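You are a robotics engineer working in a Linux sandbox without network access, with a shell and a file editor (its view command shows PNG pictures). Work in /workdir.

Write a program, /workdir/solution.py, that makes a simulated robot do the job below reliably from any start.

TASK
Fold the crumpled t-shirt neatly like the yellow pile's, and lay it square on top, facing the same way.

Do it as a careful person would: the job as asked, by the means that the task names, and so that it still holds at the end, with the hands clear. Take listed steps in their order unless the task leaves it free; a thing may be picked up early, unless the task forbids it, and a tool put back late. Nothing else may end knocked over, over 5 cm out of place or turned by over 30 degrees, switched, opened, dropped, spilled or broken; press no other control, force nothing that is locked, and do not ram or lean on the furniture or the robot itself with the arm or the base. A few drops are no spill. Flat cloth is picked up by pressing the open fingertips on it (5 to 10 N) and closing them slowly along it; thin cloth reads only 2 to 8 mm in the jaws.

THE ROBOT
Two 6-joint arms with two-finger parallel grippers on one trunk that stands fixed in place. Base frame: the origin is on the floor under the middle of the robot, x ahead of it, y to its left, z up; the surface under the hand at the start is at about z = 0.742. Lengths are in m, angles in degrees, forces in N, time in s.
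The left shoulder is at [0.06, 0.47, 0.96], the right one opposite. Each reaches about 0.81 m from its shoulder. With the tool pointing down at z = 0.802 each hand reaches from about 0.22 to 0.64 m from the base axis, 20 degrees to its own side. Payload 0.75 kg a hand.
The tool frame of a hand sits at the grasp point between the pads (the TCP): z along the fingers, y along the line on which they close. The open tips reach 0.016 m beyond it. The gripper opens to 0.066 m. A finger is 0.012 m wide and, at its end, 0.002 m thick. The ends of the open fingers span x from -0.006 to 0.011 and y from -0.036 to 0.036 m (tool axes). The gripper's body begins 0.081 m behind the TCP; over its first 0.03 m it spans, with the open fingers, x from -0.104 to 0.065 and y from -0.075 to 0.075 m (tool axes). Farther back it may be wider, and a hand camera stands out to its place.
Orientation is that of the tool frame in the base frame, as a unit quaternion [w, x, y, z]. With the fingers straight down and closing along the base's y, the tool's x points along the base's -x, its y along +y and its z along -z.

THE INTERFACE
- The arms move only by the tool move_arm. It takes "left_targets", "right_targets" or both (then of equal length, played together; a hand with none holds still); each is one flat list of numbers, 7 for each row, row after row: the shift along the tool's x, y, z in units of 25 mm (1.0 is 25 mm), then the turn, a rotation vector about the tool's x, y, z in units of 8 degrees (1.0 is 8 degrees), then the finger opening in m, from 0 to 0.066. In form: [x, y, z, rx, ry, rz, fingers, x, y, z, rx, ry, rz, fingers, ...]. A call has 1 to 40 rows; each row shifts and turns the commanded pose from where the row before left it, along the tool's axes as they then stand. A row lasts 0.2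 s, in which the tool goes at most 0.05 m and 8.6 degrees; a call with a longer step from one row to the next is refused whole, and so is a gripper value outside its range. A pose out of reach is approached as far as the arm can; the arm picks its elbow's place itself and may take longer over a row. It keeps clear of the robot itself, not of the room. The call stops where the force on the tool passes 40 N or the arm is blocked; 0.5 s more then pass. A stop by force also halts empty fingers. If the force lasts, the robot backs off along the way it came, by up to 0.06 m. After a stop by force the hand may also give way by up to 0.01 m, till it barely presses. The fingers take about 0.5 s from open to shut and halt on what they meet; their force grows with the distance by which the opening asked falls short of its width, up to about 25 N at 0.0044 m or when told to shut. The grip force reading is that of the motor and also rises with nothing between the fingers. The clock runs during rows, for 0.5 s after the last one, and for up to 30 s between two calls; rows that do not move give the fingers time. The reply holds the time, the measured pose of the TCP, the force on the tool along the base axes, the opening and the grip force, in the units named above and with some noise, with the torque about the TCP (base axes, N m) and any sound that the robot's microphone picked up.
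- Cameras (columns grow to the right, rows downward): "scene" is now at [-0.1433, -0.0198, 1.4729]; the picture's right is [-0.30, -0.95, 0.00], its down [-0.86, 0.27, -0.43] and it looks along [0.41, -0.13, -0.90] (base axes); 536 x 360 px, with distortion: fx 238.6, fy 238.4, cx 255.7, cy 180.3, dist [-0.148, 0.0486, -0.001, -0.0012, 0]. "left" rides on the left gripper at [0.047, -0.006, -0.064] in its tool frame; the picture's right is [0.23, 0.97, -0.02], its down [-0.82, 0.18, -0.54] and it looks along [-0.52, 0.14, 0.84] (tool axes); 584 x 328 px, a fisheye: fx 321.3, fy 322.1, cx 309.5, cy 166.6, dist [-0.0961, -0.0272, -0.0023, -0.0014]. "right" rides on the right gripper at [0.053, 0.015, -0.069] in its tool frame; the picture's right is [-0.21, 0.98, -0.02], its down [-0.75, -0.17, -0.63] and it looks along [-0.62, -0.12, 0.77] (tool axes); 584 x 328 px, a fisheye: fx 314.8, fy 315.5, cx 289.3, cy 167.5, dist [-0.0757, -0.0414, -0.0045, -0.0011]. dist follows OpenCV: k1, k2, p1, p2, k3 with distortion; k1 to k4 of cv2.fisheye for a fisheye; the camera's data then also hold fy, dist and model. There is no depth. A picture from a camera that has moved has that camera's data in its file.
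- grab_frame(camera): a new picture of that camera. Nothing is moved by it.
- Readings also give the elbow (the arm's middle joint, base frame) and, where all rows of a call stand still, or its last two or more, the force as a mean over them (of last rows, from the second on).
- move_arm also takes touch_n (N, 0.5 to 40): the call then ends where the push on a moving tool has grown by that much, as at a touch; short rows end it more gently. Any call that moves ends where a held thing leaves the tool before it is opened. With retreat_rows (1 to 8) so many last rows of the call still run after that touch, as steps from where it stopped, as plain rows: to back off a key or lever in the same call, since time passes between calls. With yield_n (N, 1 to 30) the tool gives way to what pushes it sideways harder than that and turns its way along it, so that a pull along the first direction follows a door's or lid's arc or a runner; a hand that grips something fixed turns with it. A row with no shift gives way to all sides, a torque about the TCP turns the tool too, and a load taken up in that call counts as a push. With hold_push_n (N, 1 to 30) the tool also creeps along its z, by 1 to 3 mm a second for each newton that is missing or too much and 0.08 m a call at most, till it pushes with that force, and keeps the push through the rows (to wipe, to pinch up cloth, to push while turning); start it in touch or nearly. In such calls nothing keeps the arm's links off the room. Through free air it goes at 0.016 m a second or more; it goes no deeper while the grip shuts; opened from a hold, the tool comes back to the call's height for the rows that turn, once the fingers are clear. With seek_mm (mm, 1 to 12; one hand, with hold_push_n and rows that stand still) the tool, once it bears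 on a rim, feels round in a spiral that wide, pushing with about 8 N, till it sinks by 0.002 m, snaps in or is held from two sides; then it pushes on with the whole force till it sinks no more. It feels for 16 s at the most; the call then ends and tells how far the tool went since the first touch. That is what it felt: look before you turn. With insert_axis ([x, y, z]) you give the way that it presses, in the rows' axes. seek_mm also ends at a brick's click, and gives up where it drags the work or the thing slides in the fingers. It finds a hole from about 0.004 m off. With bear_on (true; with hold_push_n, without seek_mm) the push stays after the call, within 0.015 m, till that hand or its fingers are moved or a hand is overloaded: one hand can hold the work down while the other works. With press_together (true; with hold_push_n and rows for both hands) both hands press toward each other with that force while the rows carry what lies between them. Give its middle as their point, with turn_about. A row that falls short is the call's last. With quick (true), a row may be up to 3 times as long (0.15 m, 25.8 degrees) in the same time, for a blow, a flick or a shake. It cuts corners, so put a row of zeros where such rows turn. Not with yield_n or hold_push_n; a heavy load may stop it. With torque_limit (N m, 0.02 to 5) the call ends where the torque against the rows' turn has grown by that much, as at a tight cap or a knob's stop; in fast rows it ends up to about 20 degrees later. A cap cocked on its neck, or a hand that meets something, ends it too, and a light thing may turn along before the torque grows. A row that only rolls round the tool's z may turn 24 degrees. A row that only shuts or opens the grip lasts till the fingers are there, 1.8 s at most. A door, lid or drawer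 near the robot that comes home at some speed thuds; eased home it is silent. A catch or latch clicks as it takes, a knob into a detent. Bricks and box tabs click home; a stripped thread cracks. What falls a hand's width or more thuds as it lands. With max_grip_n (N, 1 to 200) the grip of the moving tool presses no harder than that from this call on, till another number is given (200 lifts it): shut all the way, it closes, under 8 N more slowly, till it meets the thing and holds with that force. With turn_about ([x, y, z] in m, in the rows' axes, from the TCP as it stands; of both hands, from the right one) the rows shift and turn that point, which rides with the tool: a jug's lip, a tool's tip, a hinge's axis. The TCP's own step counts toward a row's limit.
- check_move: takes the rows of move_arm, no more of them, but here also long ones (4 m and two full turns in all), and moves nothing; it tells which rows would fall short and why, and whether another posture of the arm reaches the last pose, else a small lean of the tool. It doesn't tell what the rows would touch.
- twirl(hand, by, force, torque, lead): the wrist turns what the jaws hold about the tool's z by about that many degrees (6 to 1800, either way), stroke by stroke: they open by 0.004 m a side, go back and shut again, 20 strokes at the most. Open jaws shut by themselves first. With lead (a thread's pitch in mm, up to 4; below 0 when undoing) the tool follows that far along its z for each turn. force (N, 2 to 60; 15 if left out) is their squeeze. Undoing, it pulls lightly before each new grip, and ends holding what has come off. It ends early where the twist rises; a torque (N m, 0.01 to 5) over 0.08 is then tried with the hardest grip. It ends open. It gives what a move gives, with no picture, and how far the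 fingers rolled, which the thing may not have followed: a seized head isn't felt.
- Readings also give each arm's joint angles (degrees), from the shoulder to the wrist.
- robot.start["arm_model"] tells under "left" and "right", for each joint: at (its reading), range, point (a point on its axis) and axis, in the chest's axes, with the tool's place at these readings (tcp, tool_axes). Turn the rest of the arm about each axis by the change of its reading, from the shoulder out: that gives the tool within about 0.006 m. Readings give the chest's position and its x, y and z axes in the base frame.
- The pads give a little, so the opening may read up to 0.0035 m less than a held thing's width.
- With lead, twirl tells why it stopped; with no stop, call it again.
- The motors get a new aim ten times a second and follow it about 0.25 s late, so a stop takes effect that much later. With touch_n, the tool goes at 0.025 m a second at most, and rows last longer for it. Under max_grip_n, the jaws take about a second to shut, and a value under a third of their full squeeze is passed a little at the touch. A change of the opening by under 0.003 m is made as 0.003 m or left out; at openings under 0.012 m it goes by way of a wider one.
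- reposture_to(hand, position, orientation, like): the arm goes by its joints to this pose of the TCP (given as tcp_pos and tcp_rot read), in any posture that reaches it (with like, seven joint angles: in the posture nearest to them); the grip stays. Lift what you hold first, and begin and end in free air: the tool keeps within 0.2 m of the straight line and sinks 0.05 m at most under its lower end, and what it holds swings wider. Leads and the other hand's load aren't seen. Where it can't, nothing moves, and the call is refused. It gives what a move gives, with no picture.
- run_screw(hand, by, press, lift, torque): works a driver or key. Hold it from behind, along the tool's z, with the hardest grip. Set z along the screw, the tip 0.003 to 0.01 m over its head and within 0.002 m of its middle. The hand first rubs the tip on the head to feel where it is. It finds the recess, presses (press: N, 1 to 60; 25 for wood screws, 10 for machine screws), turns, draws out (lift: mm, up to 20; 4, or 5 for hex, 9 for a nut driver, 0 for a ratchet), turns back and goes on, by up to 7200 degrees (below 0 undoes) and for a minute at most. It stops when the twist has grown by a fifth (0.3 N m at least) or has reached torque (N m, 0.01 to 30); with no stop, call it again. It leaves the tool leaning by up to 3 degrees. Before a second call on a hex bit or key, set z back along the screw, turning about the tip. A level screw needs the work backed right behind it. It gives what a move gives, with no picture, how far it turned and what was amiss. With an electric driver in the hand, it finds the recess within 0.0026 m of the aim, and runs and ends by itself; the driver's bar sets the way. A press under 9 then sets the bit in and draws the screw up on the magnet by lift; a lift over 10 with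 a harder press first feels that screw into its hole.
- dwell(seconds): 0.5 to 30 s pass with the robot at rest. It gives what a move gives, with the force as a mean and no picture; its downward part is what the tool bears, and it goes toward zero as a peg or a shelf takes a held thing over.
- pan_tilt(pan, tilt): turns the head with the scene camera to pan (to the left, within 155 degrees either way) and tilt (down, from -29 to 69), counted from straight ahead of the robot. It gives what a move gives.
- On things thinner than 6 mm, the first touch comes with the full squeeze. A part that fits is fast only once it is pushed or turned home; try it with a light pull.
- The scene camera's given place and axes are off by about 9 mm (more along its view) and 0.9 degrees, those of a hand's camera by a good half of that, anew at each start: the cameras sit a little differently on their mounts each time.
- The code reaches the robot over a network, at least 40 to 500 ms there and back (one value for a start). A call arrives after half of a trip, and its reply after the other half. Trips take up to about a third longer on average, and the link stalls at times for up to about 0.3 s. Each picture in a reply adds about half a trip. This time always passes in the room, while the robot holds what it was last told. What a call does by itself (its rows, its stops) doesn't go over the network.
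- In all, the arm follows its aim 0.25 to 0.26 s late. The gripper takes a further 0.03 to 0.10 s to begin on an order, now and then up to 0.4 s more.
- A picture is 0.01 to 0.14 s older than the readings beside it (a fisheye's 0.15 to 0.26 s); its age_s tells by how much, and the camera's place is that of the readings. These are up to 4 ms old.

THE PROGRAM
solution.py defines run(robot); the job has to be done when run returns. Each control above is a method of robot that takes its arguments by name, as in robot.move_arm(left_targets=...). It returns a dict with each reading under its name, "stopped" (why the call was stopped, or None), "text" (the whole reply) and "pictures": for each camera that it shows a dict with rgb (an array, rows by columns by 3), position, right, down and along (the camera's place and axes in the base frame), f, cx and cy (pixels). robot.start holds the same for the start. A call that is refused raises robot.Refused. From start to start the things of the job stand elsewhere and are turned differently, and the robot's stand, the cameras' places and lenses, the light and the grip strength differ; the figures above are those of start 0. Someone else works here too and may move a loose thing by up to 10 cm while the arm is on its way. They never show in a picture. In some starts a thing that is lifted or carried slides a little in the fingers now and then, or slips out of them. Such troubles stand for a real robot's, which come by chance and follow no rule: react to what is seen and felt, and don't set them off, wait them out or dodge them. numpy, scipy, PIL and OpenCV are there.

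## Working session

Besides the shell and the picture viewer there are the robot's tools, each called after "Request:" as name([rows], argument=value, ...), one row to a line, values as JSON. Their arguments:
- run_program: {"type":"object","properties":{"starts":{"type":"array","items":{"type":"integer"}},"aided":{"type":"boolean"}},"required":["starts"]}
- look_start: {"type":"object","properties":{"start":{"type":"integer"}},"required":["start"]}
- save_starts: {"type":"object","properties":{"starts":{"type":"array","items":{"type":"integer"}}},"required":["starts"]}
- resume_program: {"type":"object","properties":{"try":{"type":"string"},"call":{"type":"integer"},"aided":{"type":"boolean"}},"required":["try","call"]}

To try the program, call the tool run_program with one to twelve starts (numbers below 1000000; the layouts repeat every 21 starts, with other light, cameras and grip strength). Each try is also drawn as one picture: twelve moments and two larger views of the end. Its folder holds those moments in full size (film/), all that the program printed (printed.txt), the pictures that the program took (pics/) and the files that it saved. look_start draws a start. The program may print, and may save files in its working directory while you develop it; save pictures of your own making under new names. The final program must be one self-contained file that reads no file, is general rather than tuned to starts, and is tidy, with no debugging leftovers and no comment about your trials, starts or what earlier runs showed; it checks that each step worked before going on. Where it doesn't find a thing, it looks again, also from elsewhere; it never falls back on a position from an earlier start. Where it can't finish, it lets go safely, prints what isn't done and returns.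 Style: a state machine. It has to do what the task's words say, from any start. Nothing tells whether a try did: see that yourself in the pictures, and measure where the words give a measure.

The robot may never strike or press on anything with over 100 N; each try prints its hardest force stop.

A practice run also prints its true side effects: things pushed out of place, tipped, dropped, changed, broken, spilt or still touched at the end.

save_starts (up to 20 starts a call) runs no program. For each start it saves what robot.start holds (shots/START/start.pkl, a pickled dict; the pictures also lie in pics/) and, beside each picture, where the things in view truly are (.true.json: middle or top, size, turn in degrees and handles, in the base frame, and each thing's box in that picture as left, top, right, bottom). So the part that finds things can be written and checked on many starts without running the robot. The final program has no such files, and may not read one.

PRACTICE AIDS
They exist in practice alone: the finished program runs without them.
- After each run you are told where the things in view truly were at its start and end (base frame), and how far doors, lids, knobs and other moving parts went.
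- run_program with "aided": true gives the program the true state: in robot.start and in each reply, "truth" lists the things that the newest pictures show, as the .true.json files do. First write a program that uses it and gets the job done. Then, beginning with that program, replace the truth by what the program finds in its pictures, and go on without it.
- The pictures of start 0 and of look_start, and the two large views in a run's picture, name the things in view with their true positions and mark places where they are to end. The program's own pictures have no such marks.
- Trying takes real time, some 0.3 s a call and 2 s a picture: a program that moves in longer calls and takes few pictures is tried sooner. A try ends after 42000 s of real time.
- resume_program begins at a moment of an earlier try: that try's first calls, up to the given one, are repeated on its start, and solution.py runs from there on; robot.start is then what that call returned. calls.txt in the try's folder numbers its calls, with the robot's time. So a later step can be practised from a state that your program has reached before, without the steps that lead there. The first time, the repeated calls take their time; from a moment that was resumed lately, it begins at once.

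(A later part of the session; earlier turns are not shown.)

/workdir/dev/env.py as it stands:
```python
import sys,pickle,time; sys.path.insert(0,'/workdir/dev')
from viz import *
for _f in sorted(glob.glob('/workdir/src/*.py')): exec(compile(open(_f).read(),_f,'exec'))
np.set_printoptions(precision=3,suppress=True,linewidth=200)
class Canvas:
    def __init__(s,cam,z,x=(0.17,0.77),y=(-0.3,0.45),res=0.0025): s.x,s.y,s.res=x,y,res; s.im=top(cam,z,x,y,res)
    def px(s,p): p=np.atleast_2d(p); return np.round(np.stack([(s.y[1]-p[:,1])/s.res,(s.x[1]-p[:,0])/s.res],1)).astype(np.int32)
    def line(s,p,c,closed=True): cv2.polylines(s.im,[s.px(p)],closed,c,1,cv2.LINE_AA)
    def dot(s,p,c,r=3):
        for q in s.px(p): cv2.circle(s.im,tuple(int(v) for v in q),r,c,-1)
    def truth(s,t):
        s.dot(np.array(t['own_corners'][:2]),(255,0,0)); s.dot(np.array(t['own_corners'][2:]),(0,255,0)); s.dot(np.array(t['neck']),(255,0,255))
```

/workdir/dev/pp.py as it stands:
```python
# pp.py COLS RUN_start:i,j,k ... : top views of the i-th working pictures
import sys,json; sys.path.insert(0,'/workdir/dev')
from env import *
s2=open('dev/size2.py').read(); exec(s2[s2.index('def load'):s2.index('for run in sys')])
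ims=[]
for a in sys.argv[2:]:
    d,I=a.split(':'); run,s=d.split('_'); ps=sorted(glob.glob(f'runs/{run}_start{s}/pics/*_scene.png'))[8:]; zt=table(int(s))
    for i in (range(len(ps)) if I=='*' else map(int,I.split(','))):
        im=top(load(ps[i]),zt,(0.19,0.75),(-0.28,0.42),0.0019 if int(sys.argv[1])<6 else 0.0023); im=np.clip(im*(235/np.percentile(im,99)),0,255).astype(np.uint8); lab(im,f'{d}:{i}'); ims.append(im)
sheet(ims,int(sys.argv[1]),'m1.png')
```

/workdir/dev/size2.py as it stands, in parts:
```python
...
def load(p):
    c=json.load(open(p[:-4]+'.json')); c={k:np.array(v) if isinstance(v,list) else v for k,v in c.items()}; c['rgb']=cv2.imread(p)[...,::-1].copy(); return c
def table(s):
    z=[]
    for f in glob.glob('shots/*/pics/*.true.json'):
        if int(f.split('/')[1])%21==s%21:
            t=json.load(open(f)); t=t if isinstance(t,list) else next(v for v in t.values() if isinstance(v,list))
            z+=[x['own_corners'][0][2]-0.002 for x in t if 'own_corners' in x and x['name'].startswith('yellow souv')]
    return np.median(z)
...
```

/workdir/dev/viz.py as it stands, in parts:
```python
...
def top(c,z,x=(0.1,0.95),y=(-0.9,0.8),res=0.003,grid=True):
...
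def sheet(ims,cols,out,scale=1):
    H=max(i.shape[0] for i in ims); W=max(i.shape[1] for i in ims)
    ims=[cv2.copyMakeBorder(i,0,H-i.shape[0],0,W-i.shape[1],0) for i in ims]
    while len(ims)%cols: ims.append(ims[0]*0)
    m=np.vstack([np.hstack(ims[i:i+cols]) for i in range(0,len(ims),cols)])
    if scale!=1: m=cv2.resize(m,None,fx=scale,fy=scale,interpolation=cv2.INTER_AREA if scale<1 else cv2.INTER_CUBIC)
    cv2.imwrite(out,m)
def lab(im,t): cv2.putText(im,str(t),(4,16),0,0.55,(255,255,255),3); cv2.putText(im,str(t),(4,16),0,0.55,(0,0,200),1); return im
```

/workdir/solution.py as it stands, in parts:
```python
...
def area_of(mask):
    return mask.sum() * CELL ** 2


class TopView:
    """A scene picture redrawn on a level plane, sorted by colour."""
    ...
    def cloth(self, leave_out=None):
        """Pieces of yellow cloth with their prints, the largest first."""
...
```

View /workdir/m1.png

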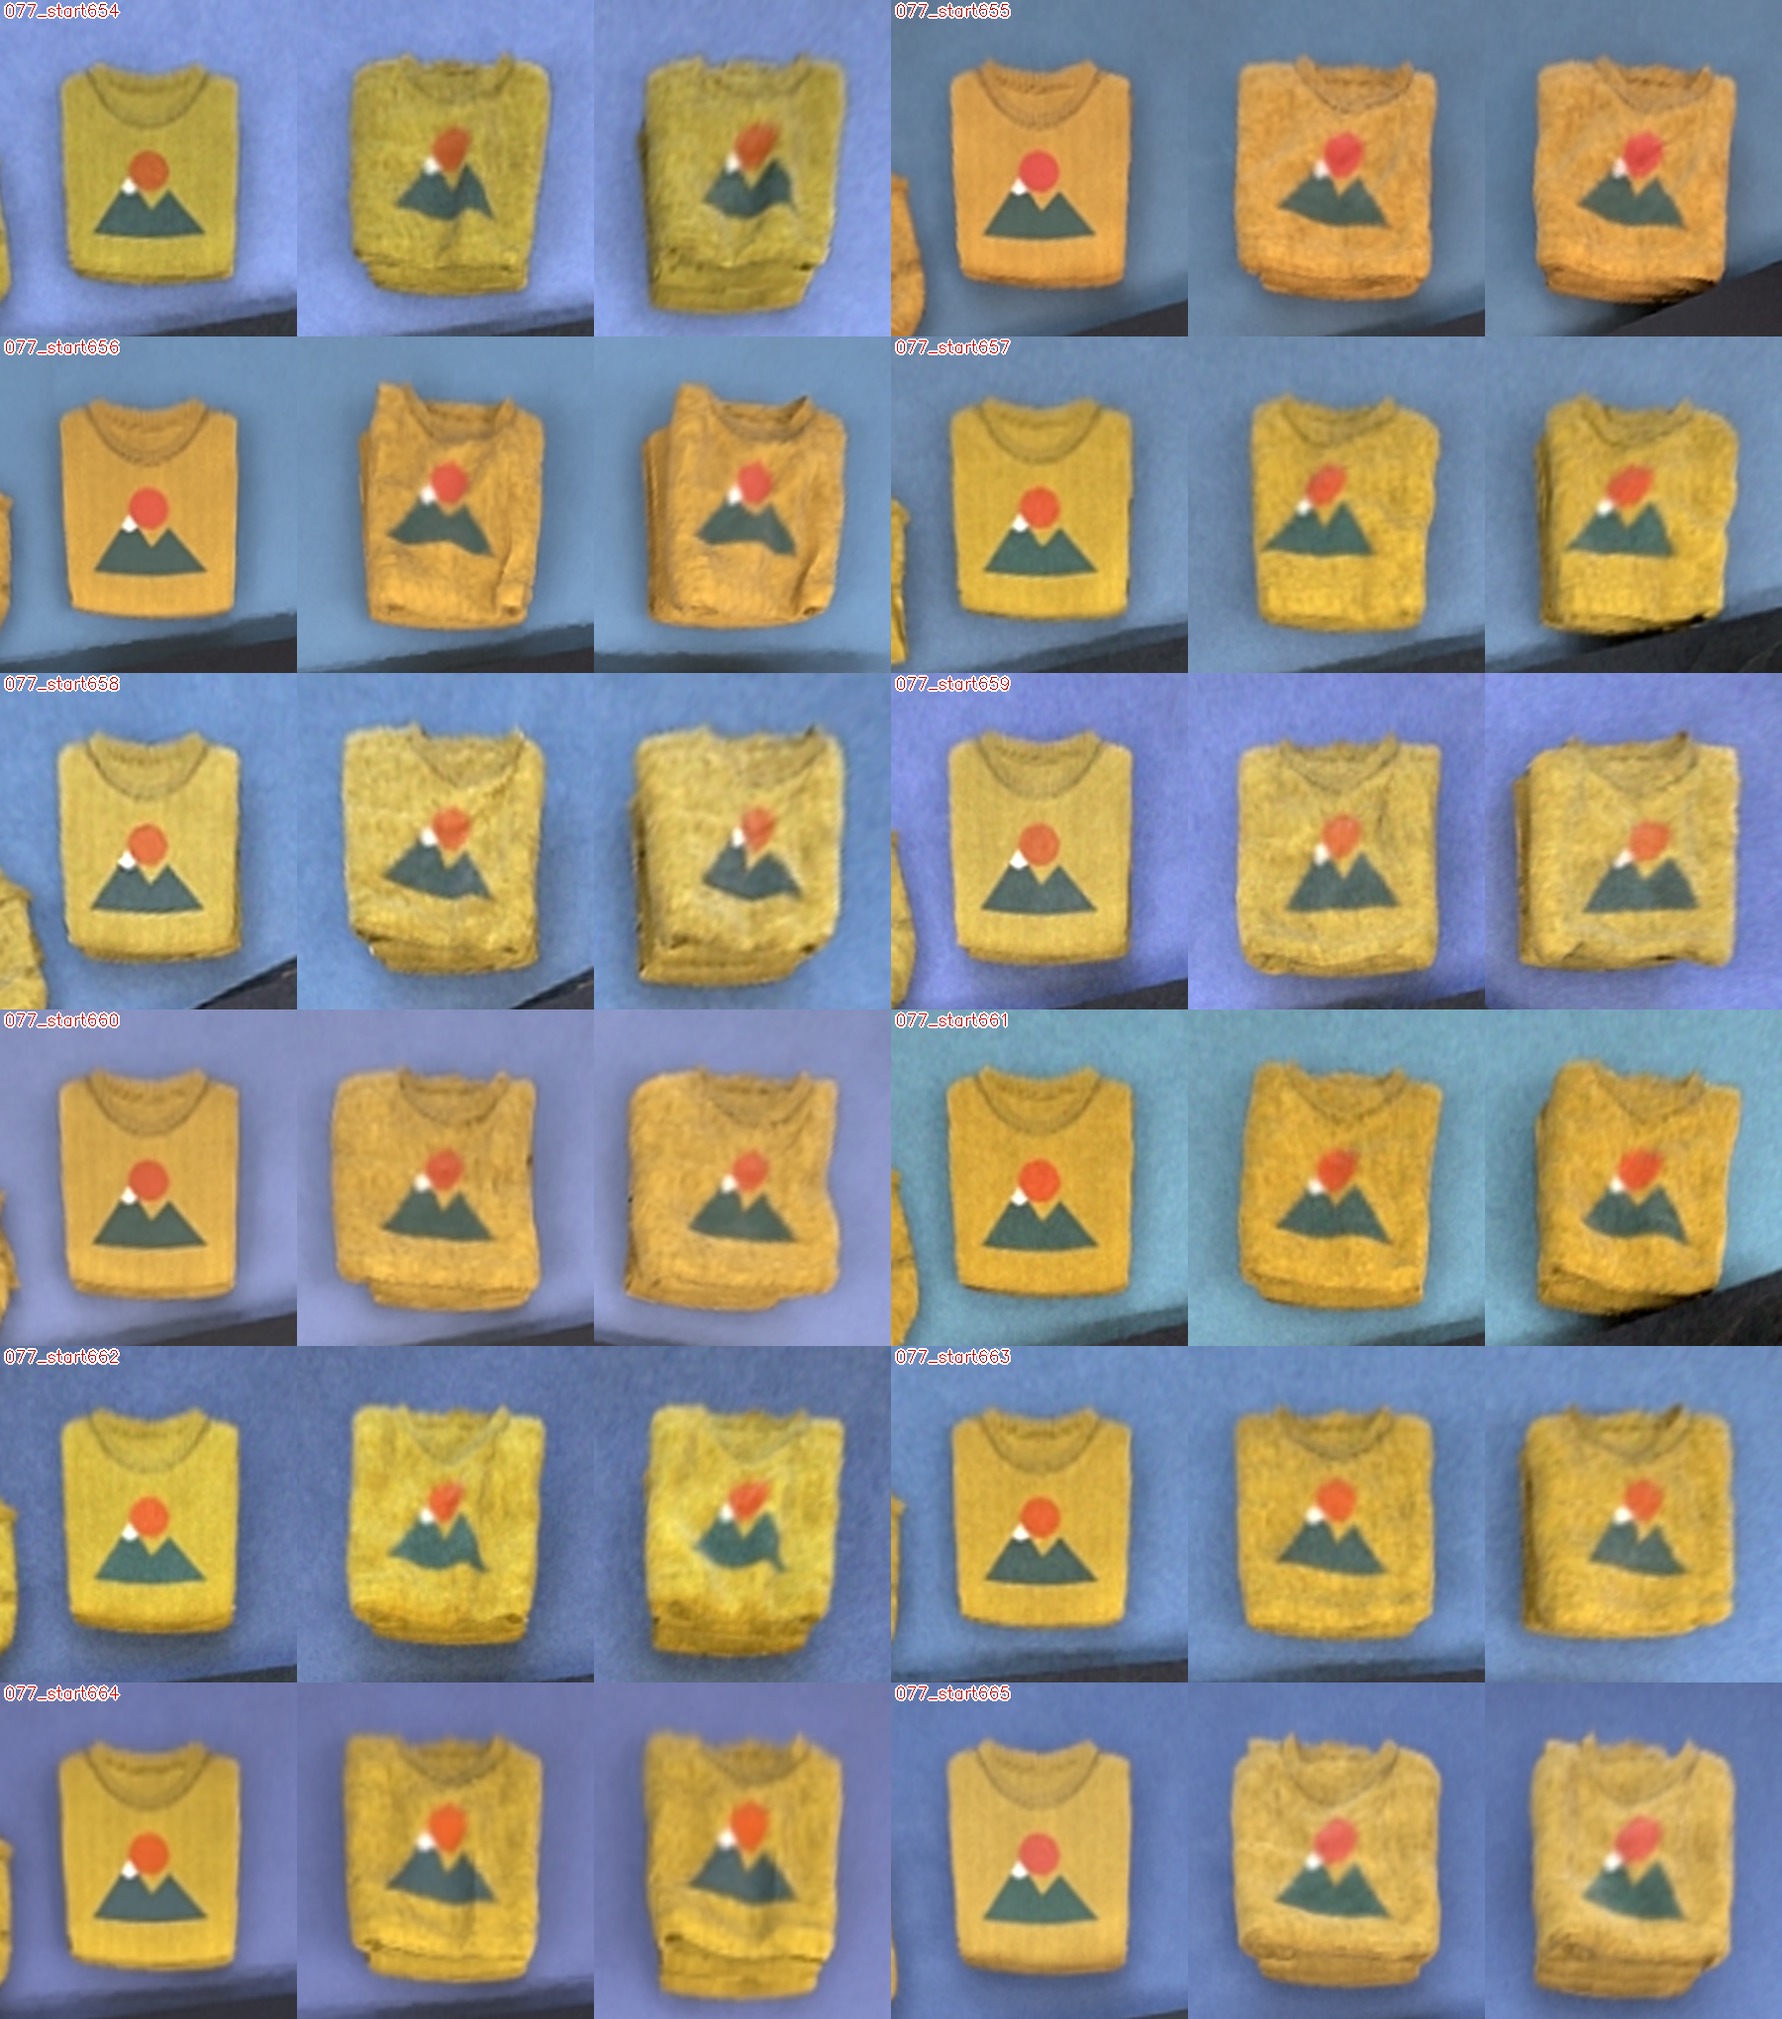

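Request:
run_program(starts=[666,667,668,669,670,671,672,673,674,675,676,677])

```text
start 666: the program ran to its end; ended at 182 s after 101 calls; force stops 0; side effects: none; picture: runs/078_start666/film.png
truly, at the start (base frame, m): yellow souvenir t-shirt middle [0.442, 0.008, 0.761], its own corners (two of the hem, then the upper outer ends) [[0.378, 0.022, 0.734], [0.412, -0.063, 0.734], [0.444, -0.089, 0.734], [0.393, 0.087, 0.734]], the middle of its top edge [0.543, -0.007, 0.734], 20% lying open; folded yellow t-shirt middle [0.329, -0.289, 0.764], turned -71.0 degrees; folded yellow t-shirt middle [0.338, -0.28, 0.743], turned -74.0 degrees
truly, at the end (base frame, m): yellow souvenir t-shirt middle [0.358, -0.279, 0.786], its own corners (two of the hem, then the upper outer ends) [[0.45, -0.232, 0.782], [0.435, -0.3, 0.782], [0.376, -0.255, 0.788], [0.395, -0.304, 0.775]], the middle of its top edge [0.464, -0.247, 0.778], 29% lying open; folded yellow t-shirt middle [0.36, -0.284, 0.764], turned -75.0 degrees
The shirt lies folded on the pile.

start 667: the program ran to its end; ended at 180 s after 85 calls; force stops 0; side effects: none; picture: runs/078_start667/film.png
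truly, at the start (base frame, m): yellow souvenir t-shirt middle [0.466, -0.033, 0.759], its own corners (two of the hem, then the upper outer ends) [[0.402, -0.019, 0.733], [0.437, -0.104, 0.733], [0.469, -0.129, 0.732], [0.416, 0.046, 0.732]], the middle of its top edge [0.567, -0.046, 0.733], 20% lying open; folded yellow t-shirt middle [0.339, -0.306, 0.762], turned -86.0 degrees; folded yellow t-shirt middle [0.349, -0.302, 0.741], turned -88.0 degrees
truly, at the end (base frame, m): yellow souvenir t-shirt middle [0.325, -0.306, 0.786], its own corners (two of the hem, then the upper outer ends) [[0.411, -0.291, 0.781], [0.39, -0.33, 0.783], [0.354, -0.28, 0.786], [0.351, -0.339, 0.773]], the middle of its top edge [0.439, -0.296, 0.776], 29% lying open; folded yellow t-shirt middle [0.341, -0.305, 0.762], turned -88.0 degrees; folded yellow t-shirt middle [0.347, -0.306, 0.741], turned -87.0 degrees
The shirt lies folded on the pile.

start 668: the program ran to its end; ended at 221 s after 109 calls; force stops 0; side effects: none; picture: runs/078_start668/film.png
truly, at the start (base frame, m): yellow souvenir t-shirt middle [0.447, -0.15, 0.766], its own corners (two of the hem, then the upper outer ends) [[0.384, -0.133, 0.739], [0.414, -0.22, 0.739], [0.445, -0.247, 0.739], [0.402, -0.069, 0.739]], the middle of its top edge [0.547, -0.17, 0.739], 21% lying open; folded yellow t-shirt middle [0.463, -0.401, 0.769], turned -97.0 degrees; folded yellow t-shirt middle [0.473, -0.4, 0.748], turned -100.0 degrees
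truly, at the end (base frame, m): yellow souvenir t-shirt middle [0.458, -0.401, 0.792], its own corners (two of the hem, then the upper outer ends) [[0.524, -0.424, 0.782], [0.51, -0.468, 0.794], [0.486, -0.374, 0.788], [0.484, -0.446, 0.78]], the middle of its top edge [0.568, -0.417, 0.784], 27% lying open; folded yellow t-shirt middle [0.461, -0.402, 0.769], turned -98.0 degrees; folded yellow t-shirt middle [0.47, -0.405, 0.748], turned -97.0 degrees
The shirt lies folded on the pile.

start 669: the program ran to its end; ended at 251 s after 118 calls; force stops 0; side effects: none; picture: runs/078_start669/film.png
truly, at the start (base frame, m): yellow souvenir t-shirt middle [0.464, -0.077, 0.769], its own corners (two of the hem, then the upper outer ends) [[0.399, -0.07, 0.743], [0.442, -0.151, 0.743], [0.476, -0.173, 0.743], [0.408, -0.003, 0.743]], the middle of its top edge [0.566, -0.082, 0.743], 20% lying open; folded yellow t-shirt middle [0.403, -0.37, 0.773], turned -96.0 degrees; folded yellow t-shirt middle [0.413, -0.371, 0.752], turned -99.0 degrees
truly, at the end (base frame, m): yellow souvenir t-shirt middle [0.408, -0.36, 0.795], its own corners (two of the hem, then the upper outer ends) [[0.468, -0.368, 0.79], [0.488, -0.437, 0.792], [0.414, -0.338, 0.801], [0.465, -0.39, 0.784]], the middle of its top edge [0.523, -0.378, 0.785], 29% lying open; folded yellow t-shirt middle [0.411, -0.368, 0.773], turned -91.0 degrees; folded yellow t-shirt middle [0.42, -0.363, 0.752], turned -93.0 degrees
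The shirt lies folded on the pile.

start 670: the program ran to its end; ended at 200 s after 101 calls; force stops 0; side effects: none; picture: runs/078_start670/film.png
truly, at the start (base frame, m): yellow souvenir t-shirt middle [0.427, -0.122, 0.771], its own corners (two of the hem, then the upper outer ends) [[0.37, -0.088, 0.745], [0.376, -0.18, 0.745], [0.398, -0.214, 0.744], [0.405, -0.031, 0.744]], the middle of its top edge [0.518, -0.167, 0.745], 21% lying open; folded yellow t-shirt middle [0.304, -0.479, 0.774], turned -103.0 degrees; folded yellow t-shirt middle [0.314, -0.483, 0.753], turned -106.0 degrees
truly, at the end (base frame, m): yellow souvenir t-shirt middle [0.317, -0.474, 0.797], its own corners (two of the hem, then the upper outer ends) [[0.397, -0.497, 0.789], [0.383, -0.545, 0.795], [0.343, -0.445, 0.795], [0.337, -0.518, 0.785]], the middle of its top edge [0.421, -0.513, 0.79], 28% lying open; folded yellow t-shirt middle [0.324, -0.483, 0.774], turned -105.0 degrees; folded yellow t-shirt middle [0.334, -0.49, 0.753], turned -105.0 degrees
The shirt lies folded on the pile.

start 671: the program ran to its end; ended at 189 s after 101 calls; force stops 0; side effects: none; picture: runs/078_start671/film.png
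truly, at the start (base frame, m): yellow souvenir t-shirt middle [0.39, -0.095, 0.766], its own corners (two of the hem, then the upper outer ends) [[0.34, -0.052, 0.74], [0.329, -0.143, 0.74], [0.345, -0.181, 0.739], [0.385, -0.002, 0.739]], the middle of its top edge [0.471, -0.156, 0.74], 20% lying open; folded yellow t-shirt middle [0.42, -0.518, 0.769], turned -60.0 degrees; folded yellow t-shirt middle [0.426, -0.513, 0.748], turned -63.0 degrees
truly, at the end (base frame, m): yellow souvenir t-shirt middle [0.416, -0.506, 0.792], its own corners (two of the hem, then the upper outer ends) [[0.487, -0.473, 0.786], [0.525, -0.488, 0.786], [0.402, -0.47, 0.789], [0.466, -0.509, 0.78]], the middle of its top edge [0.515, -0.458, 0.784], 28% lying open; folded yellow t-shirt middle [0.425, -0.506, 0.769], turned -59.0 degrees; folded yellow t-shirt middle [0.431, -0.506, 0.748], turned -61.0 degrees
The shirt lies folded on the pile.

start 672: the program ran to its end; ended at 182 s after 95 calls; force stops 0; side effects: none; picture: runs/078_start672/film.png
truly, at the start (base frame, m): yellow souvenir t-shirt middle [0.412, 0.068, 0.77], its own corners (two of the hem, then the upper outer ends) [[0.347, 0.073, 0.744], [0.392, -0.007, 0.744], [0.427, -0.027, 0.743], [0.352, 0.14, 0.743]], the middle of its top edge [0.514, 0.068, 0.744], 20% lying open; folded yellow t-shirt middle [0.323, -0.268, 0.773], turned -83.0 degrees; folded yellow t-shirt middle [0.335, -0.26, 0.752], turned -86.0 degrees
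truly, at the end (base frame, m): yellow souvenir t-shirt middle [0.32, -0.268, 0.794], its own corners (two of the hem, then the upper outer ends) [[0.384, -0.259, 0.787], [0.399, -0.289, 0.787], [0.335, -0.222, 0.793], [0.347, -0.313, 0.785]], the middle of its top edge [0.441, -0.263, 0.786], 28% lying open; folded yellow t-shirt middle [0.338, -0.271, 0.773], turned -90.0 degrees; folded yellow t-shirt middle [0.348, -0.274, 0.752], turned -90.0 degrees
The shirt lies folded on the pile.

start 673: the program ran to its end; ended at 191 s after 101 calls; force stops 0; side effects: none; picture: runs/078_start673/film.png
truly, at the start (base frame, m): yellow souvenir t-shirt middle [0.494, 0.022, 0.767], its own corners (two of the hem, then the upper outer ends) [[0.432, 0.045, 0.741], [0.454, -0.044, 0.741], [0.482, -0.074, 0.74], [0.456, 0.108, 0.74]], the middle of its top edge [0.592, -0.006, 0.741], 20% lying open; folded yellow t-shirt middle [0.505, -0.301, 0.77], turned -95.0 degrees; folded yellow t-shirt middle [0.515, -0.304, 0.749], turned -98.0 degrees
truly, at the end (base frame, m): yellow souvenir t-shirt middle [0.5, -0.292, 0.794], its own corners (two of the hem, then the upper outer ends) [[0.589, -0.295, 0.782], [0.586, -0.325, 0.782], [0.507, -0.254, 0.797], [0.535, -0.318, 0.782]], the middle of its top edge [0.609, -0.314, 0.791], 28% lying open
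The shirt lies folded on the pile.

start 674: the program ran to its end; ended at 195 s after 110 calls; force stops 0; side effects: none; picture: runs/078_start674/film.png
truly, at the start (base frame, m): yellow souvenir t-shirt middle [0.459, -0.115, 0.768], its own corners (two of the hem, then the upper outer ends) [[0.394, -0.113, 0.741], [0.443, -0.19, 0.741], [0.479, -0.209, 0.741], [0.396, -0.046, 0.741]], the middle of its top edge [0.561, -0.11, 0.741], 20% lying open; folded yellow t-shirt middle [0.445, -0.505, 0.771], turned -88.0 degrees; folded yellow t-shirt middle [0.457, -0.497, 0.75], turned -90.0 degrees
truly, at the end (base frame, m): yellow souvenir t-shirt middle [0.43, -0.497, 0.793], its own corners (two of the hem, then the upper outer ends) [[0.515, -0.481, 0.783], [0.498, -0.511, 0.783], [0.433, -0.459, 0.791], [0.452, -0.503, 0.782]], the middle of its top edge [0.548, -0.503, 0.783], 27% lying open; folded yellow t-shirt middle [0.447, -0.508, 0.771], turned -89.0 degrees; folded yellow t-shirt middle [0.458, -0.503, 0.75], turned -91.0 degrees
take_crease: a pinch took the upper half only
The shirt lies folded on the pile.

start 675: the program ran to its end; ended at 208 s after 113 calls; force stops 0; side effects: none; picture: runs/078_start675/film.png
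truly, at the start (base frame, m): yellow souvenir t-shirt middle [0.492, -0.047, 0.765], its own corners (two of the hem, then the upper outer ends) [[0.428, -0.035, 0.739], [0.464, -0.119, 0.739], [0.496, -0.144, 0.738], [0.441, 0.031, 0.738]], the middle of its top edge [0.593, -0.059, 0.739], 21% lying open; folded yellow t-shirt middle [0.543, -0.426, 0.768], turned -88.0 degrees; folded yellow t-shirt middle [0.555, -0.42, 0.747], turned -90.0 degrees
truly, at the end (base frame, m): yellow souvenir t-shirt middle [0.524, -0.422, 0.79], its own corners (two of the hem, then the upper outer ends) [[0.602, -0.411, 0.783], [0.609, -0.461, 0.78], [0.532, -0.381, 0.788], [0.57, -0.444, 0.78]], the middle of its top edge [0.639, -0.432, 0.78], 29% lying open; folded yellow t-shirt middle [0.534, -0.424, 0.768], turned -87.0 degrees; folded yellow t-shirt middle [0.528, -0.424, 0.747], turned -86.0 degrees
The shirt lies folded on the pile.

start 676: the program ran to its end; ended at 182 s after 95 calls; force stops 0; side effects: none; picture: runs/078_start676/film.png
truly, at the start (base frame, m): yellow souvenir t-shirt middle [0.408, -0.011, 0.765], its own corners (two of the hem, then the upper outer ends) [[0.357, 0.03, 0.739], [0.35, -0.061, 0.739], [0.367, -0.098, 0.738], [0.4, 0.082, 0.738]], the middle of its top edge [0.493, -0.068, 0.739], 20% lying open; folded yellow t-shirt middle [0.351, -0.306, 0.768], turned -118.0 degrees; folded yellow t-shirt middle [0.359, -0.303, 0.747], turned -121.0 degrees
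truly, at the end (base frame, m): yellow souvenir t-shirt middle [0.335, -0.3, 0.79], its own corners (two of the hem, then the upper outer ends) [[0.406, -0.332, 0.783], [0.385, -0.369, 0.786], [0.372, -0.27, 0.788], [0.36, -0.344, 0.779]], the middle of its top edge [0.438, -0.362, 0.78], 30% lying open; folded yellow t-shirt middle [0.342, -0.306, 0.768], turned -115.0 degrees; folded yellow t-shirt middle [0.348, -0.306, 0.747], turned -115.0 degrees
The shirt lies folded on the pile.

start 677: the program ran to its end; ended at 197 s after 107 calls; force stops 0; side effects: none; picture: runs/078_start677/film.png
truly, at the start (base frame, m): yellow souvenir t-shirt middle [0.392, -0.124, 0.76], its own corners (two of the hem, then the upper outer ends) [[0.342, -0.083, 0.734], [0.333, -0.174, 0.734], [0.35, -0.211, 0.733], [0.385, -0.031, 0.733]], the middle of its top edge [0.476, -0.182, 0.734], 21% lying open; folded yellow t-shirt middle [0.386, -0.427, 0.763], turned -93.0 degrees; folded yellow t-shirt middle [0.396, -0.427, 0.742], turned -96.0 degrees
truly, at the end (base frame, m): yellow souvenir t-shirt middle [0.374, -0.417, 0.786], its own corners (two of the hem, then the upper outer ends) [[0.459, -0.406, 0.775], [0.429, -0.457, 0.79], [0.378, -0.373, 0.786], [0.417, -0.442, 0.775]], the middle of its top edge [0.486, -0.447, 0.776], 28% lying open; folded yellow t-shirt middle [0.386, -0.424, 0.763], turned -94.0 degrees; folded yellow t-shirt middle [0.398, -0.427, 0.742], turned -94.0 degrees
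The shirt lies folded on the pile.
```

```bash
cd /workdir; python3 dev/size2.py 078
```

```text
078_start666   | L   89 R  -90 W  179 far  106 near -118 | L  101 R  -95 W  196 far  115 near -130 | L  100 R -100 W  200 far  115 near -130 | sun [14.  2.] turn -2
078_start667   | L   89 R  -91 W  180 far  106 near -120 | L   96 R -101 W  197 far  110 near -132 | L   96 R -101 W  197 far  110 near -132 | sun [0. 5.] turn -1
078_start668   | L   91 R  -93 W  184 far  109 near -122 | L   97 R -102 W  199 far  124 near -134 | L   97 R -102 W  199 far  124 near -134 | sun [12. -2.] turn -1
078_start669   | L   89 R  -90 W  179 far  105 near -118 | L  104 R  -91 W  195 far  121 near -130 | L  104 R  -95 W  199 far  114 near -130 | sun [20.  2.] turn -1
078_start670   | L   91 R  -91 W  182 far  108 near -118 | L  102 R  -92 W  194 far  115 near -131 | L  102 R  -94 W  196 far  115 near -131 | sun [3. 6.] turn -1
078_start671   | L   89 R  -91 W  180 far  105 near -119 | L   98 R  -95 W  193 far  114 near -131 | L   98 R  -98 W  196 far  114 near -130 | sun [ 8. -4.] turn -0
078_start672   | L   90 R  -92 W  182 far  109 near -121 | L   98 R  -96 W  194 far  113 near -134 | L   98 R  -98 W  196 far  114 near -134 | sun [4. 2.] turn 2
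078_start673   | L   92 R  -93 W  185 far  110 near -126 | L  105 R  -93 W  198 far  128 near -139 | L  105 R  -97 W  202 far  129 near -139 | sun [11. -1.] turn -1
078_start674   | L   90 R  -93 W  183 far  109 near -122 | L  111 R  -89 W  200 far  113 near -134 | L  111 R  -92 W  203 far  114 near -134 | sun [-1. -2.] turn -2
078_start675   | L   89 R  -91 W  180 far  106 near -117 | L   96 R  -99 W  195 far  108 near -128 | L   96 R -101 W  197 far  107 near -128 | sun [ -0. -11.] turn -3
078_start676   | L   91 R  -91 W  182 far  106 near -119 | L   99 R  -94 W  193 far  112 near -131 | L   96 R  -99 W  195 far  111 near -131 | sun [ 7. -6.] turn -1
078_start677   | L   90 R  -91 W  181 far  106 near -115 | L  100 R  -93 W  193 far  106 near -127 | L  101 R  -95 W  196 far  107 near -127 | sun [ 5. -7.] turn 1
```

View /workdir/m1.png

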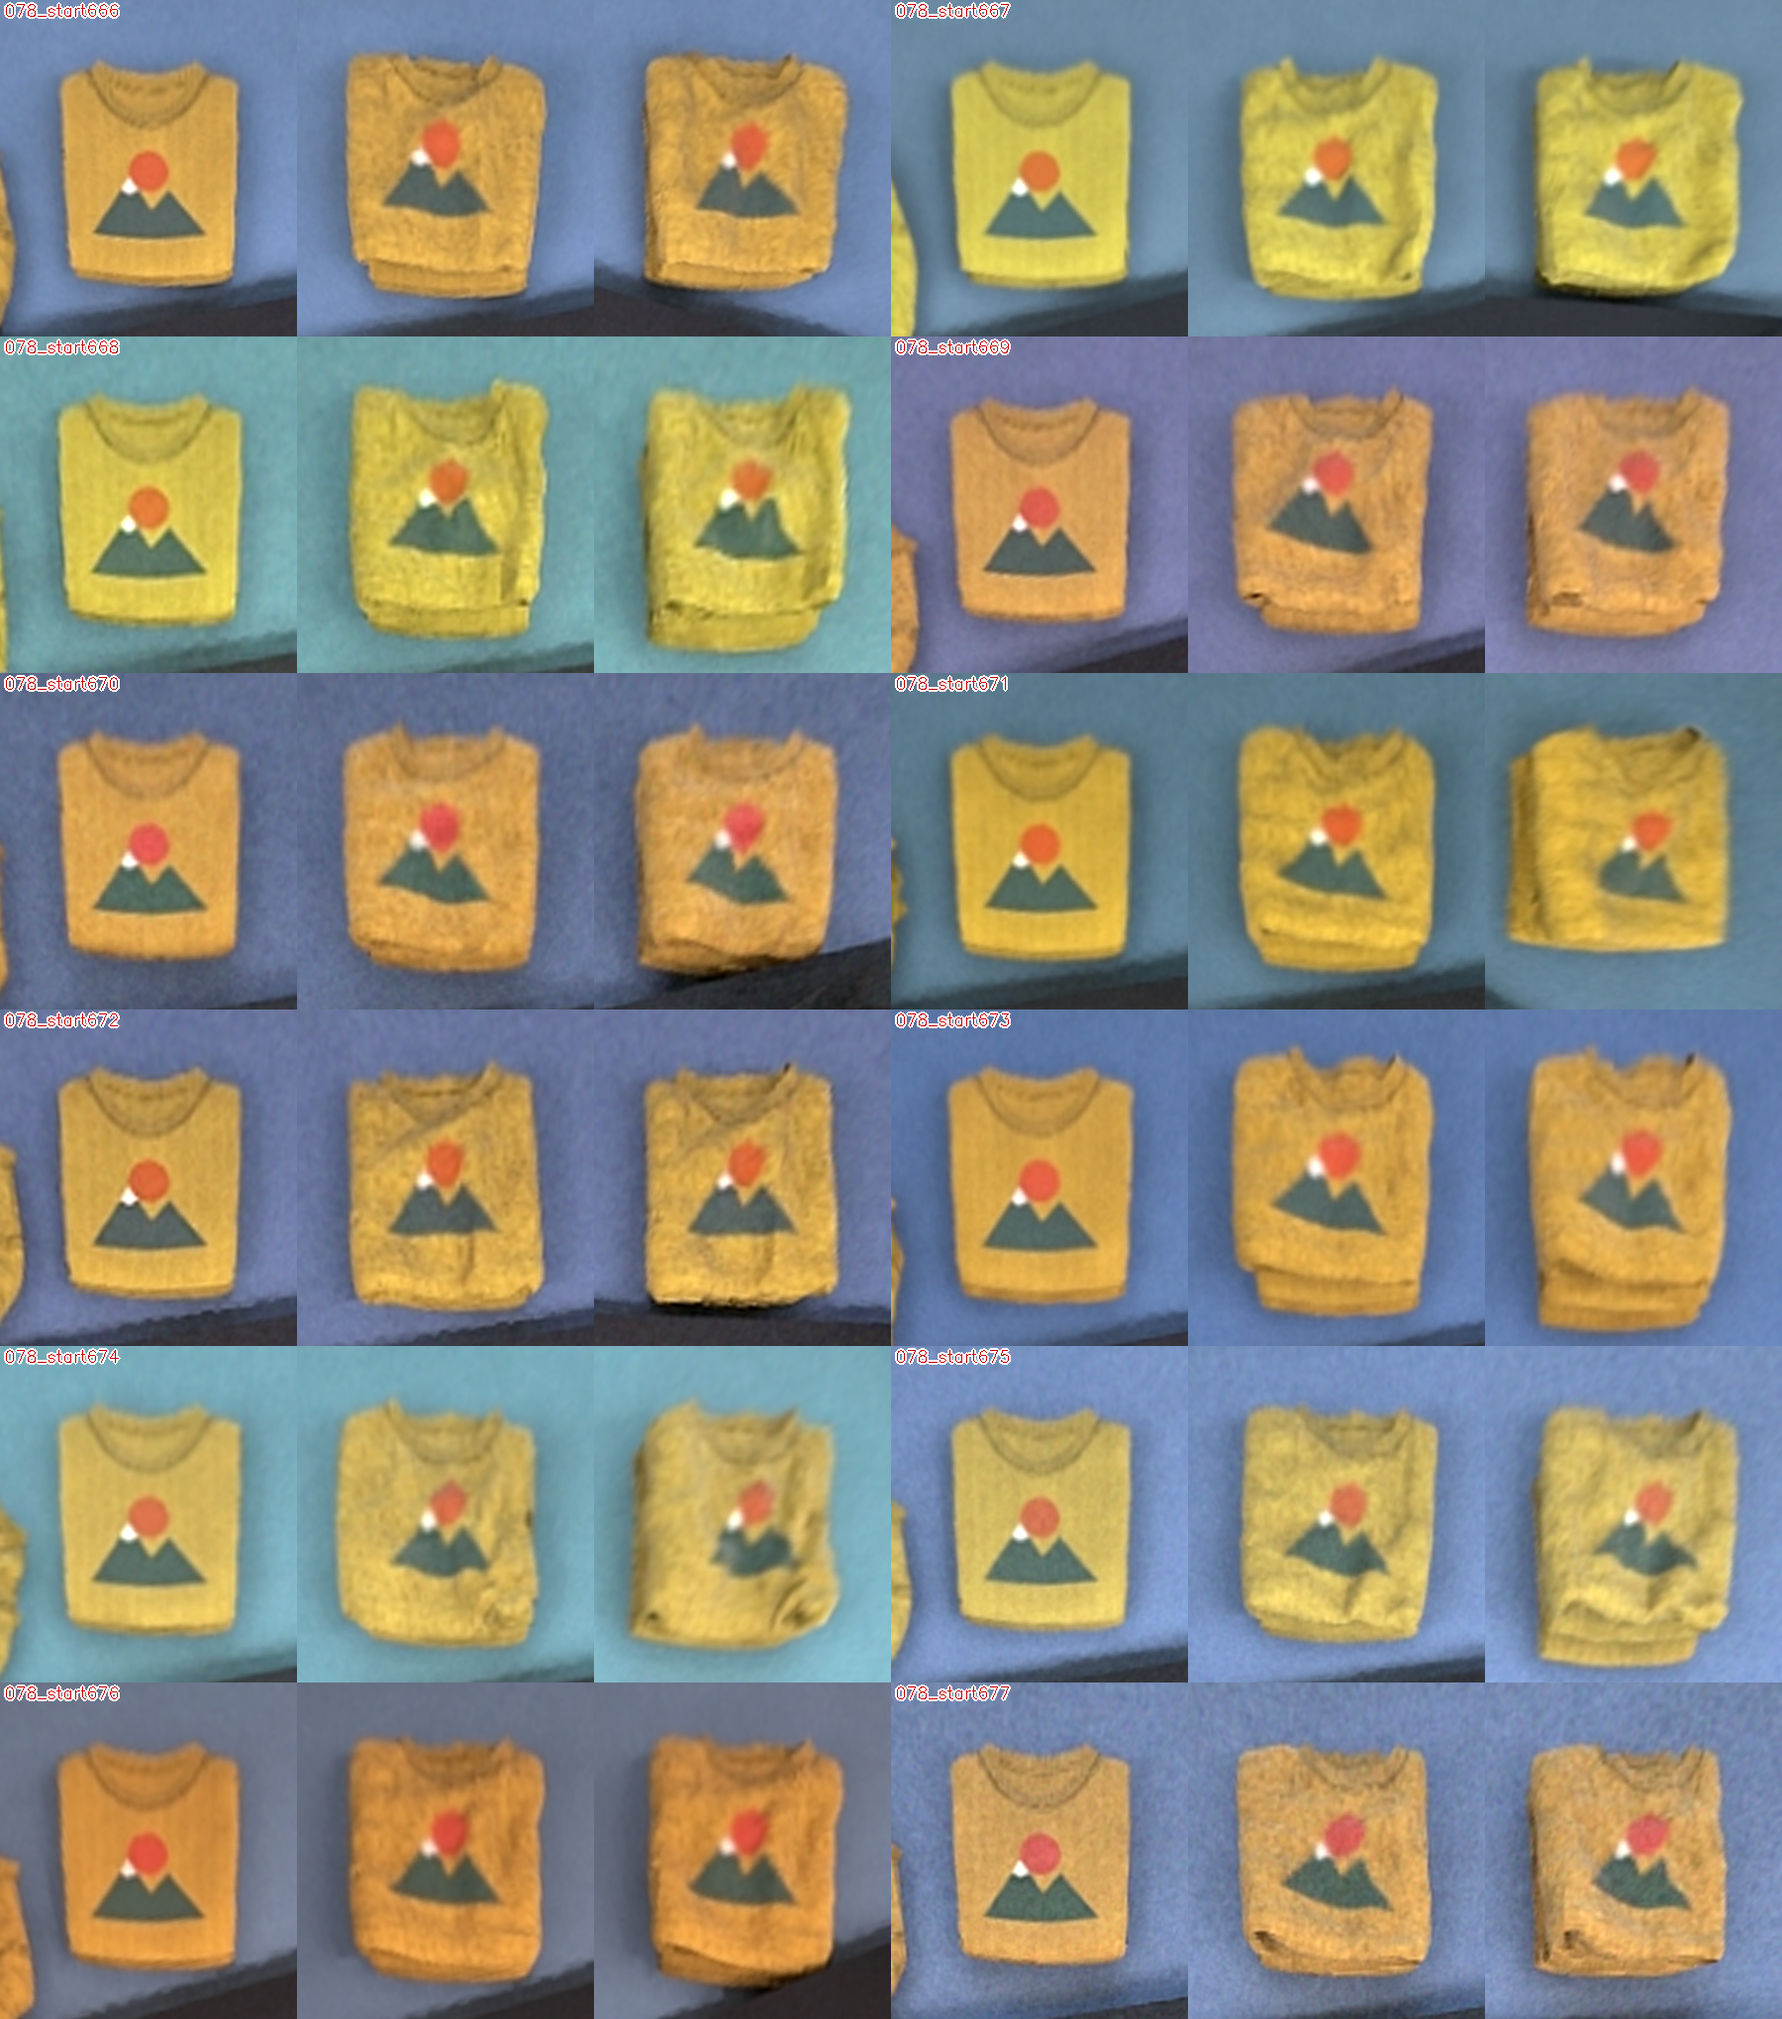

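```bash
cd /workdir && cmp solution.py runs/078_start677/solution.py && cmp solution.py runs/077_start654/solution.py && echo "same file as tested"; grep -nE "open\(|pickle|imwrite|truth|start [0-9]|TODO" solution.py; cat runs/07[78]_start*/printed.txt | sort | uniq -c; ls runs/078_start674/film; python3 - <<'EOF'
import sys,json; sys.path.insert(0,'/workdir/dev')
from env import *
s2=open('dev/size2.py').read(); exec(s2[s2.index('def load'):s2.index('for run in sys')])
ims=[]
for run,s in (('078',674),('077',656),('078',675),('077',660),('077',665),('078',673),('077',657),('077',658)):
    ps=sorted(glob.glob(f'runs/{run}_start{s}/pics/*_scene.png'))[7:]; zt=table(s); cams=[load(p) for p in ps]
    j=max(i for i,c in enumerate(cams) if sum(area_of(p) for p in TopView(c,zt+0.04).cloth())>0.085)
    im=top(cams[j+2],zt+0.06,(0.24,0.525),(-0.27,0.015),0.0006); im=np.clip(im[:474,:474]*(235/np.percentile(im,99)),0,255).astype(np.uint8); lab(im,str(s)); ims.append(im)
sheet(ims,4,'m1.png')
EOF
cp m1.png m2.png; python3 dev/pp.py 6 077_657:0,1,2,3,4,5 077_658:0,1,2,3,4,5 077_656:1,2,3 078_669:1,2,3
```

```text
same file as tested
     24 The shirt lies folded on the pile.
      1 spread_by_corners: a pinch came up empty
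      2 take_crease: a pinch took the upper half only
00_0s.png
01_10s.png
02_16s.png
03_33s.png
04_58s.png
05_80s.png
06_98s.png
07_110s.png
08_132s.png
09_164s.png
10_184s.png
11_195s.png
```

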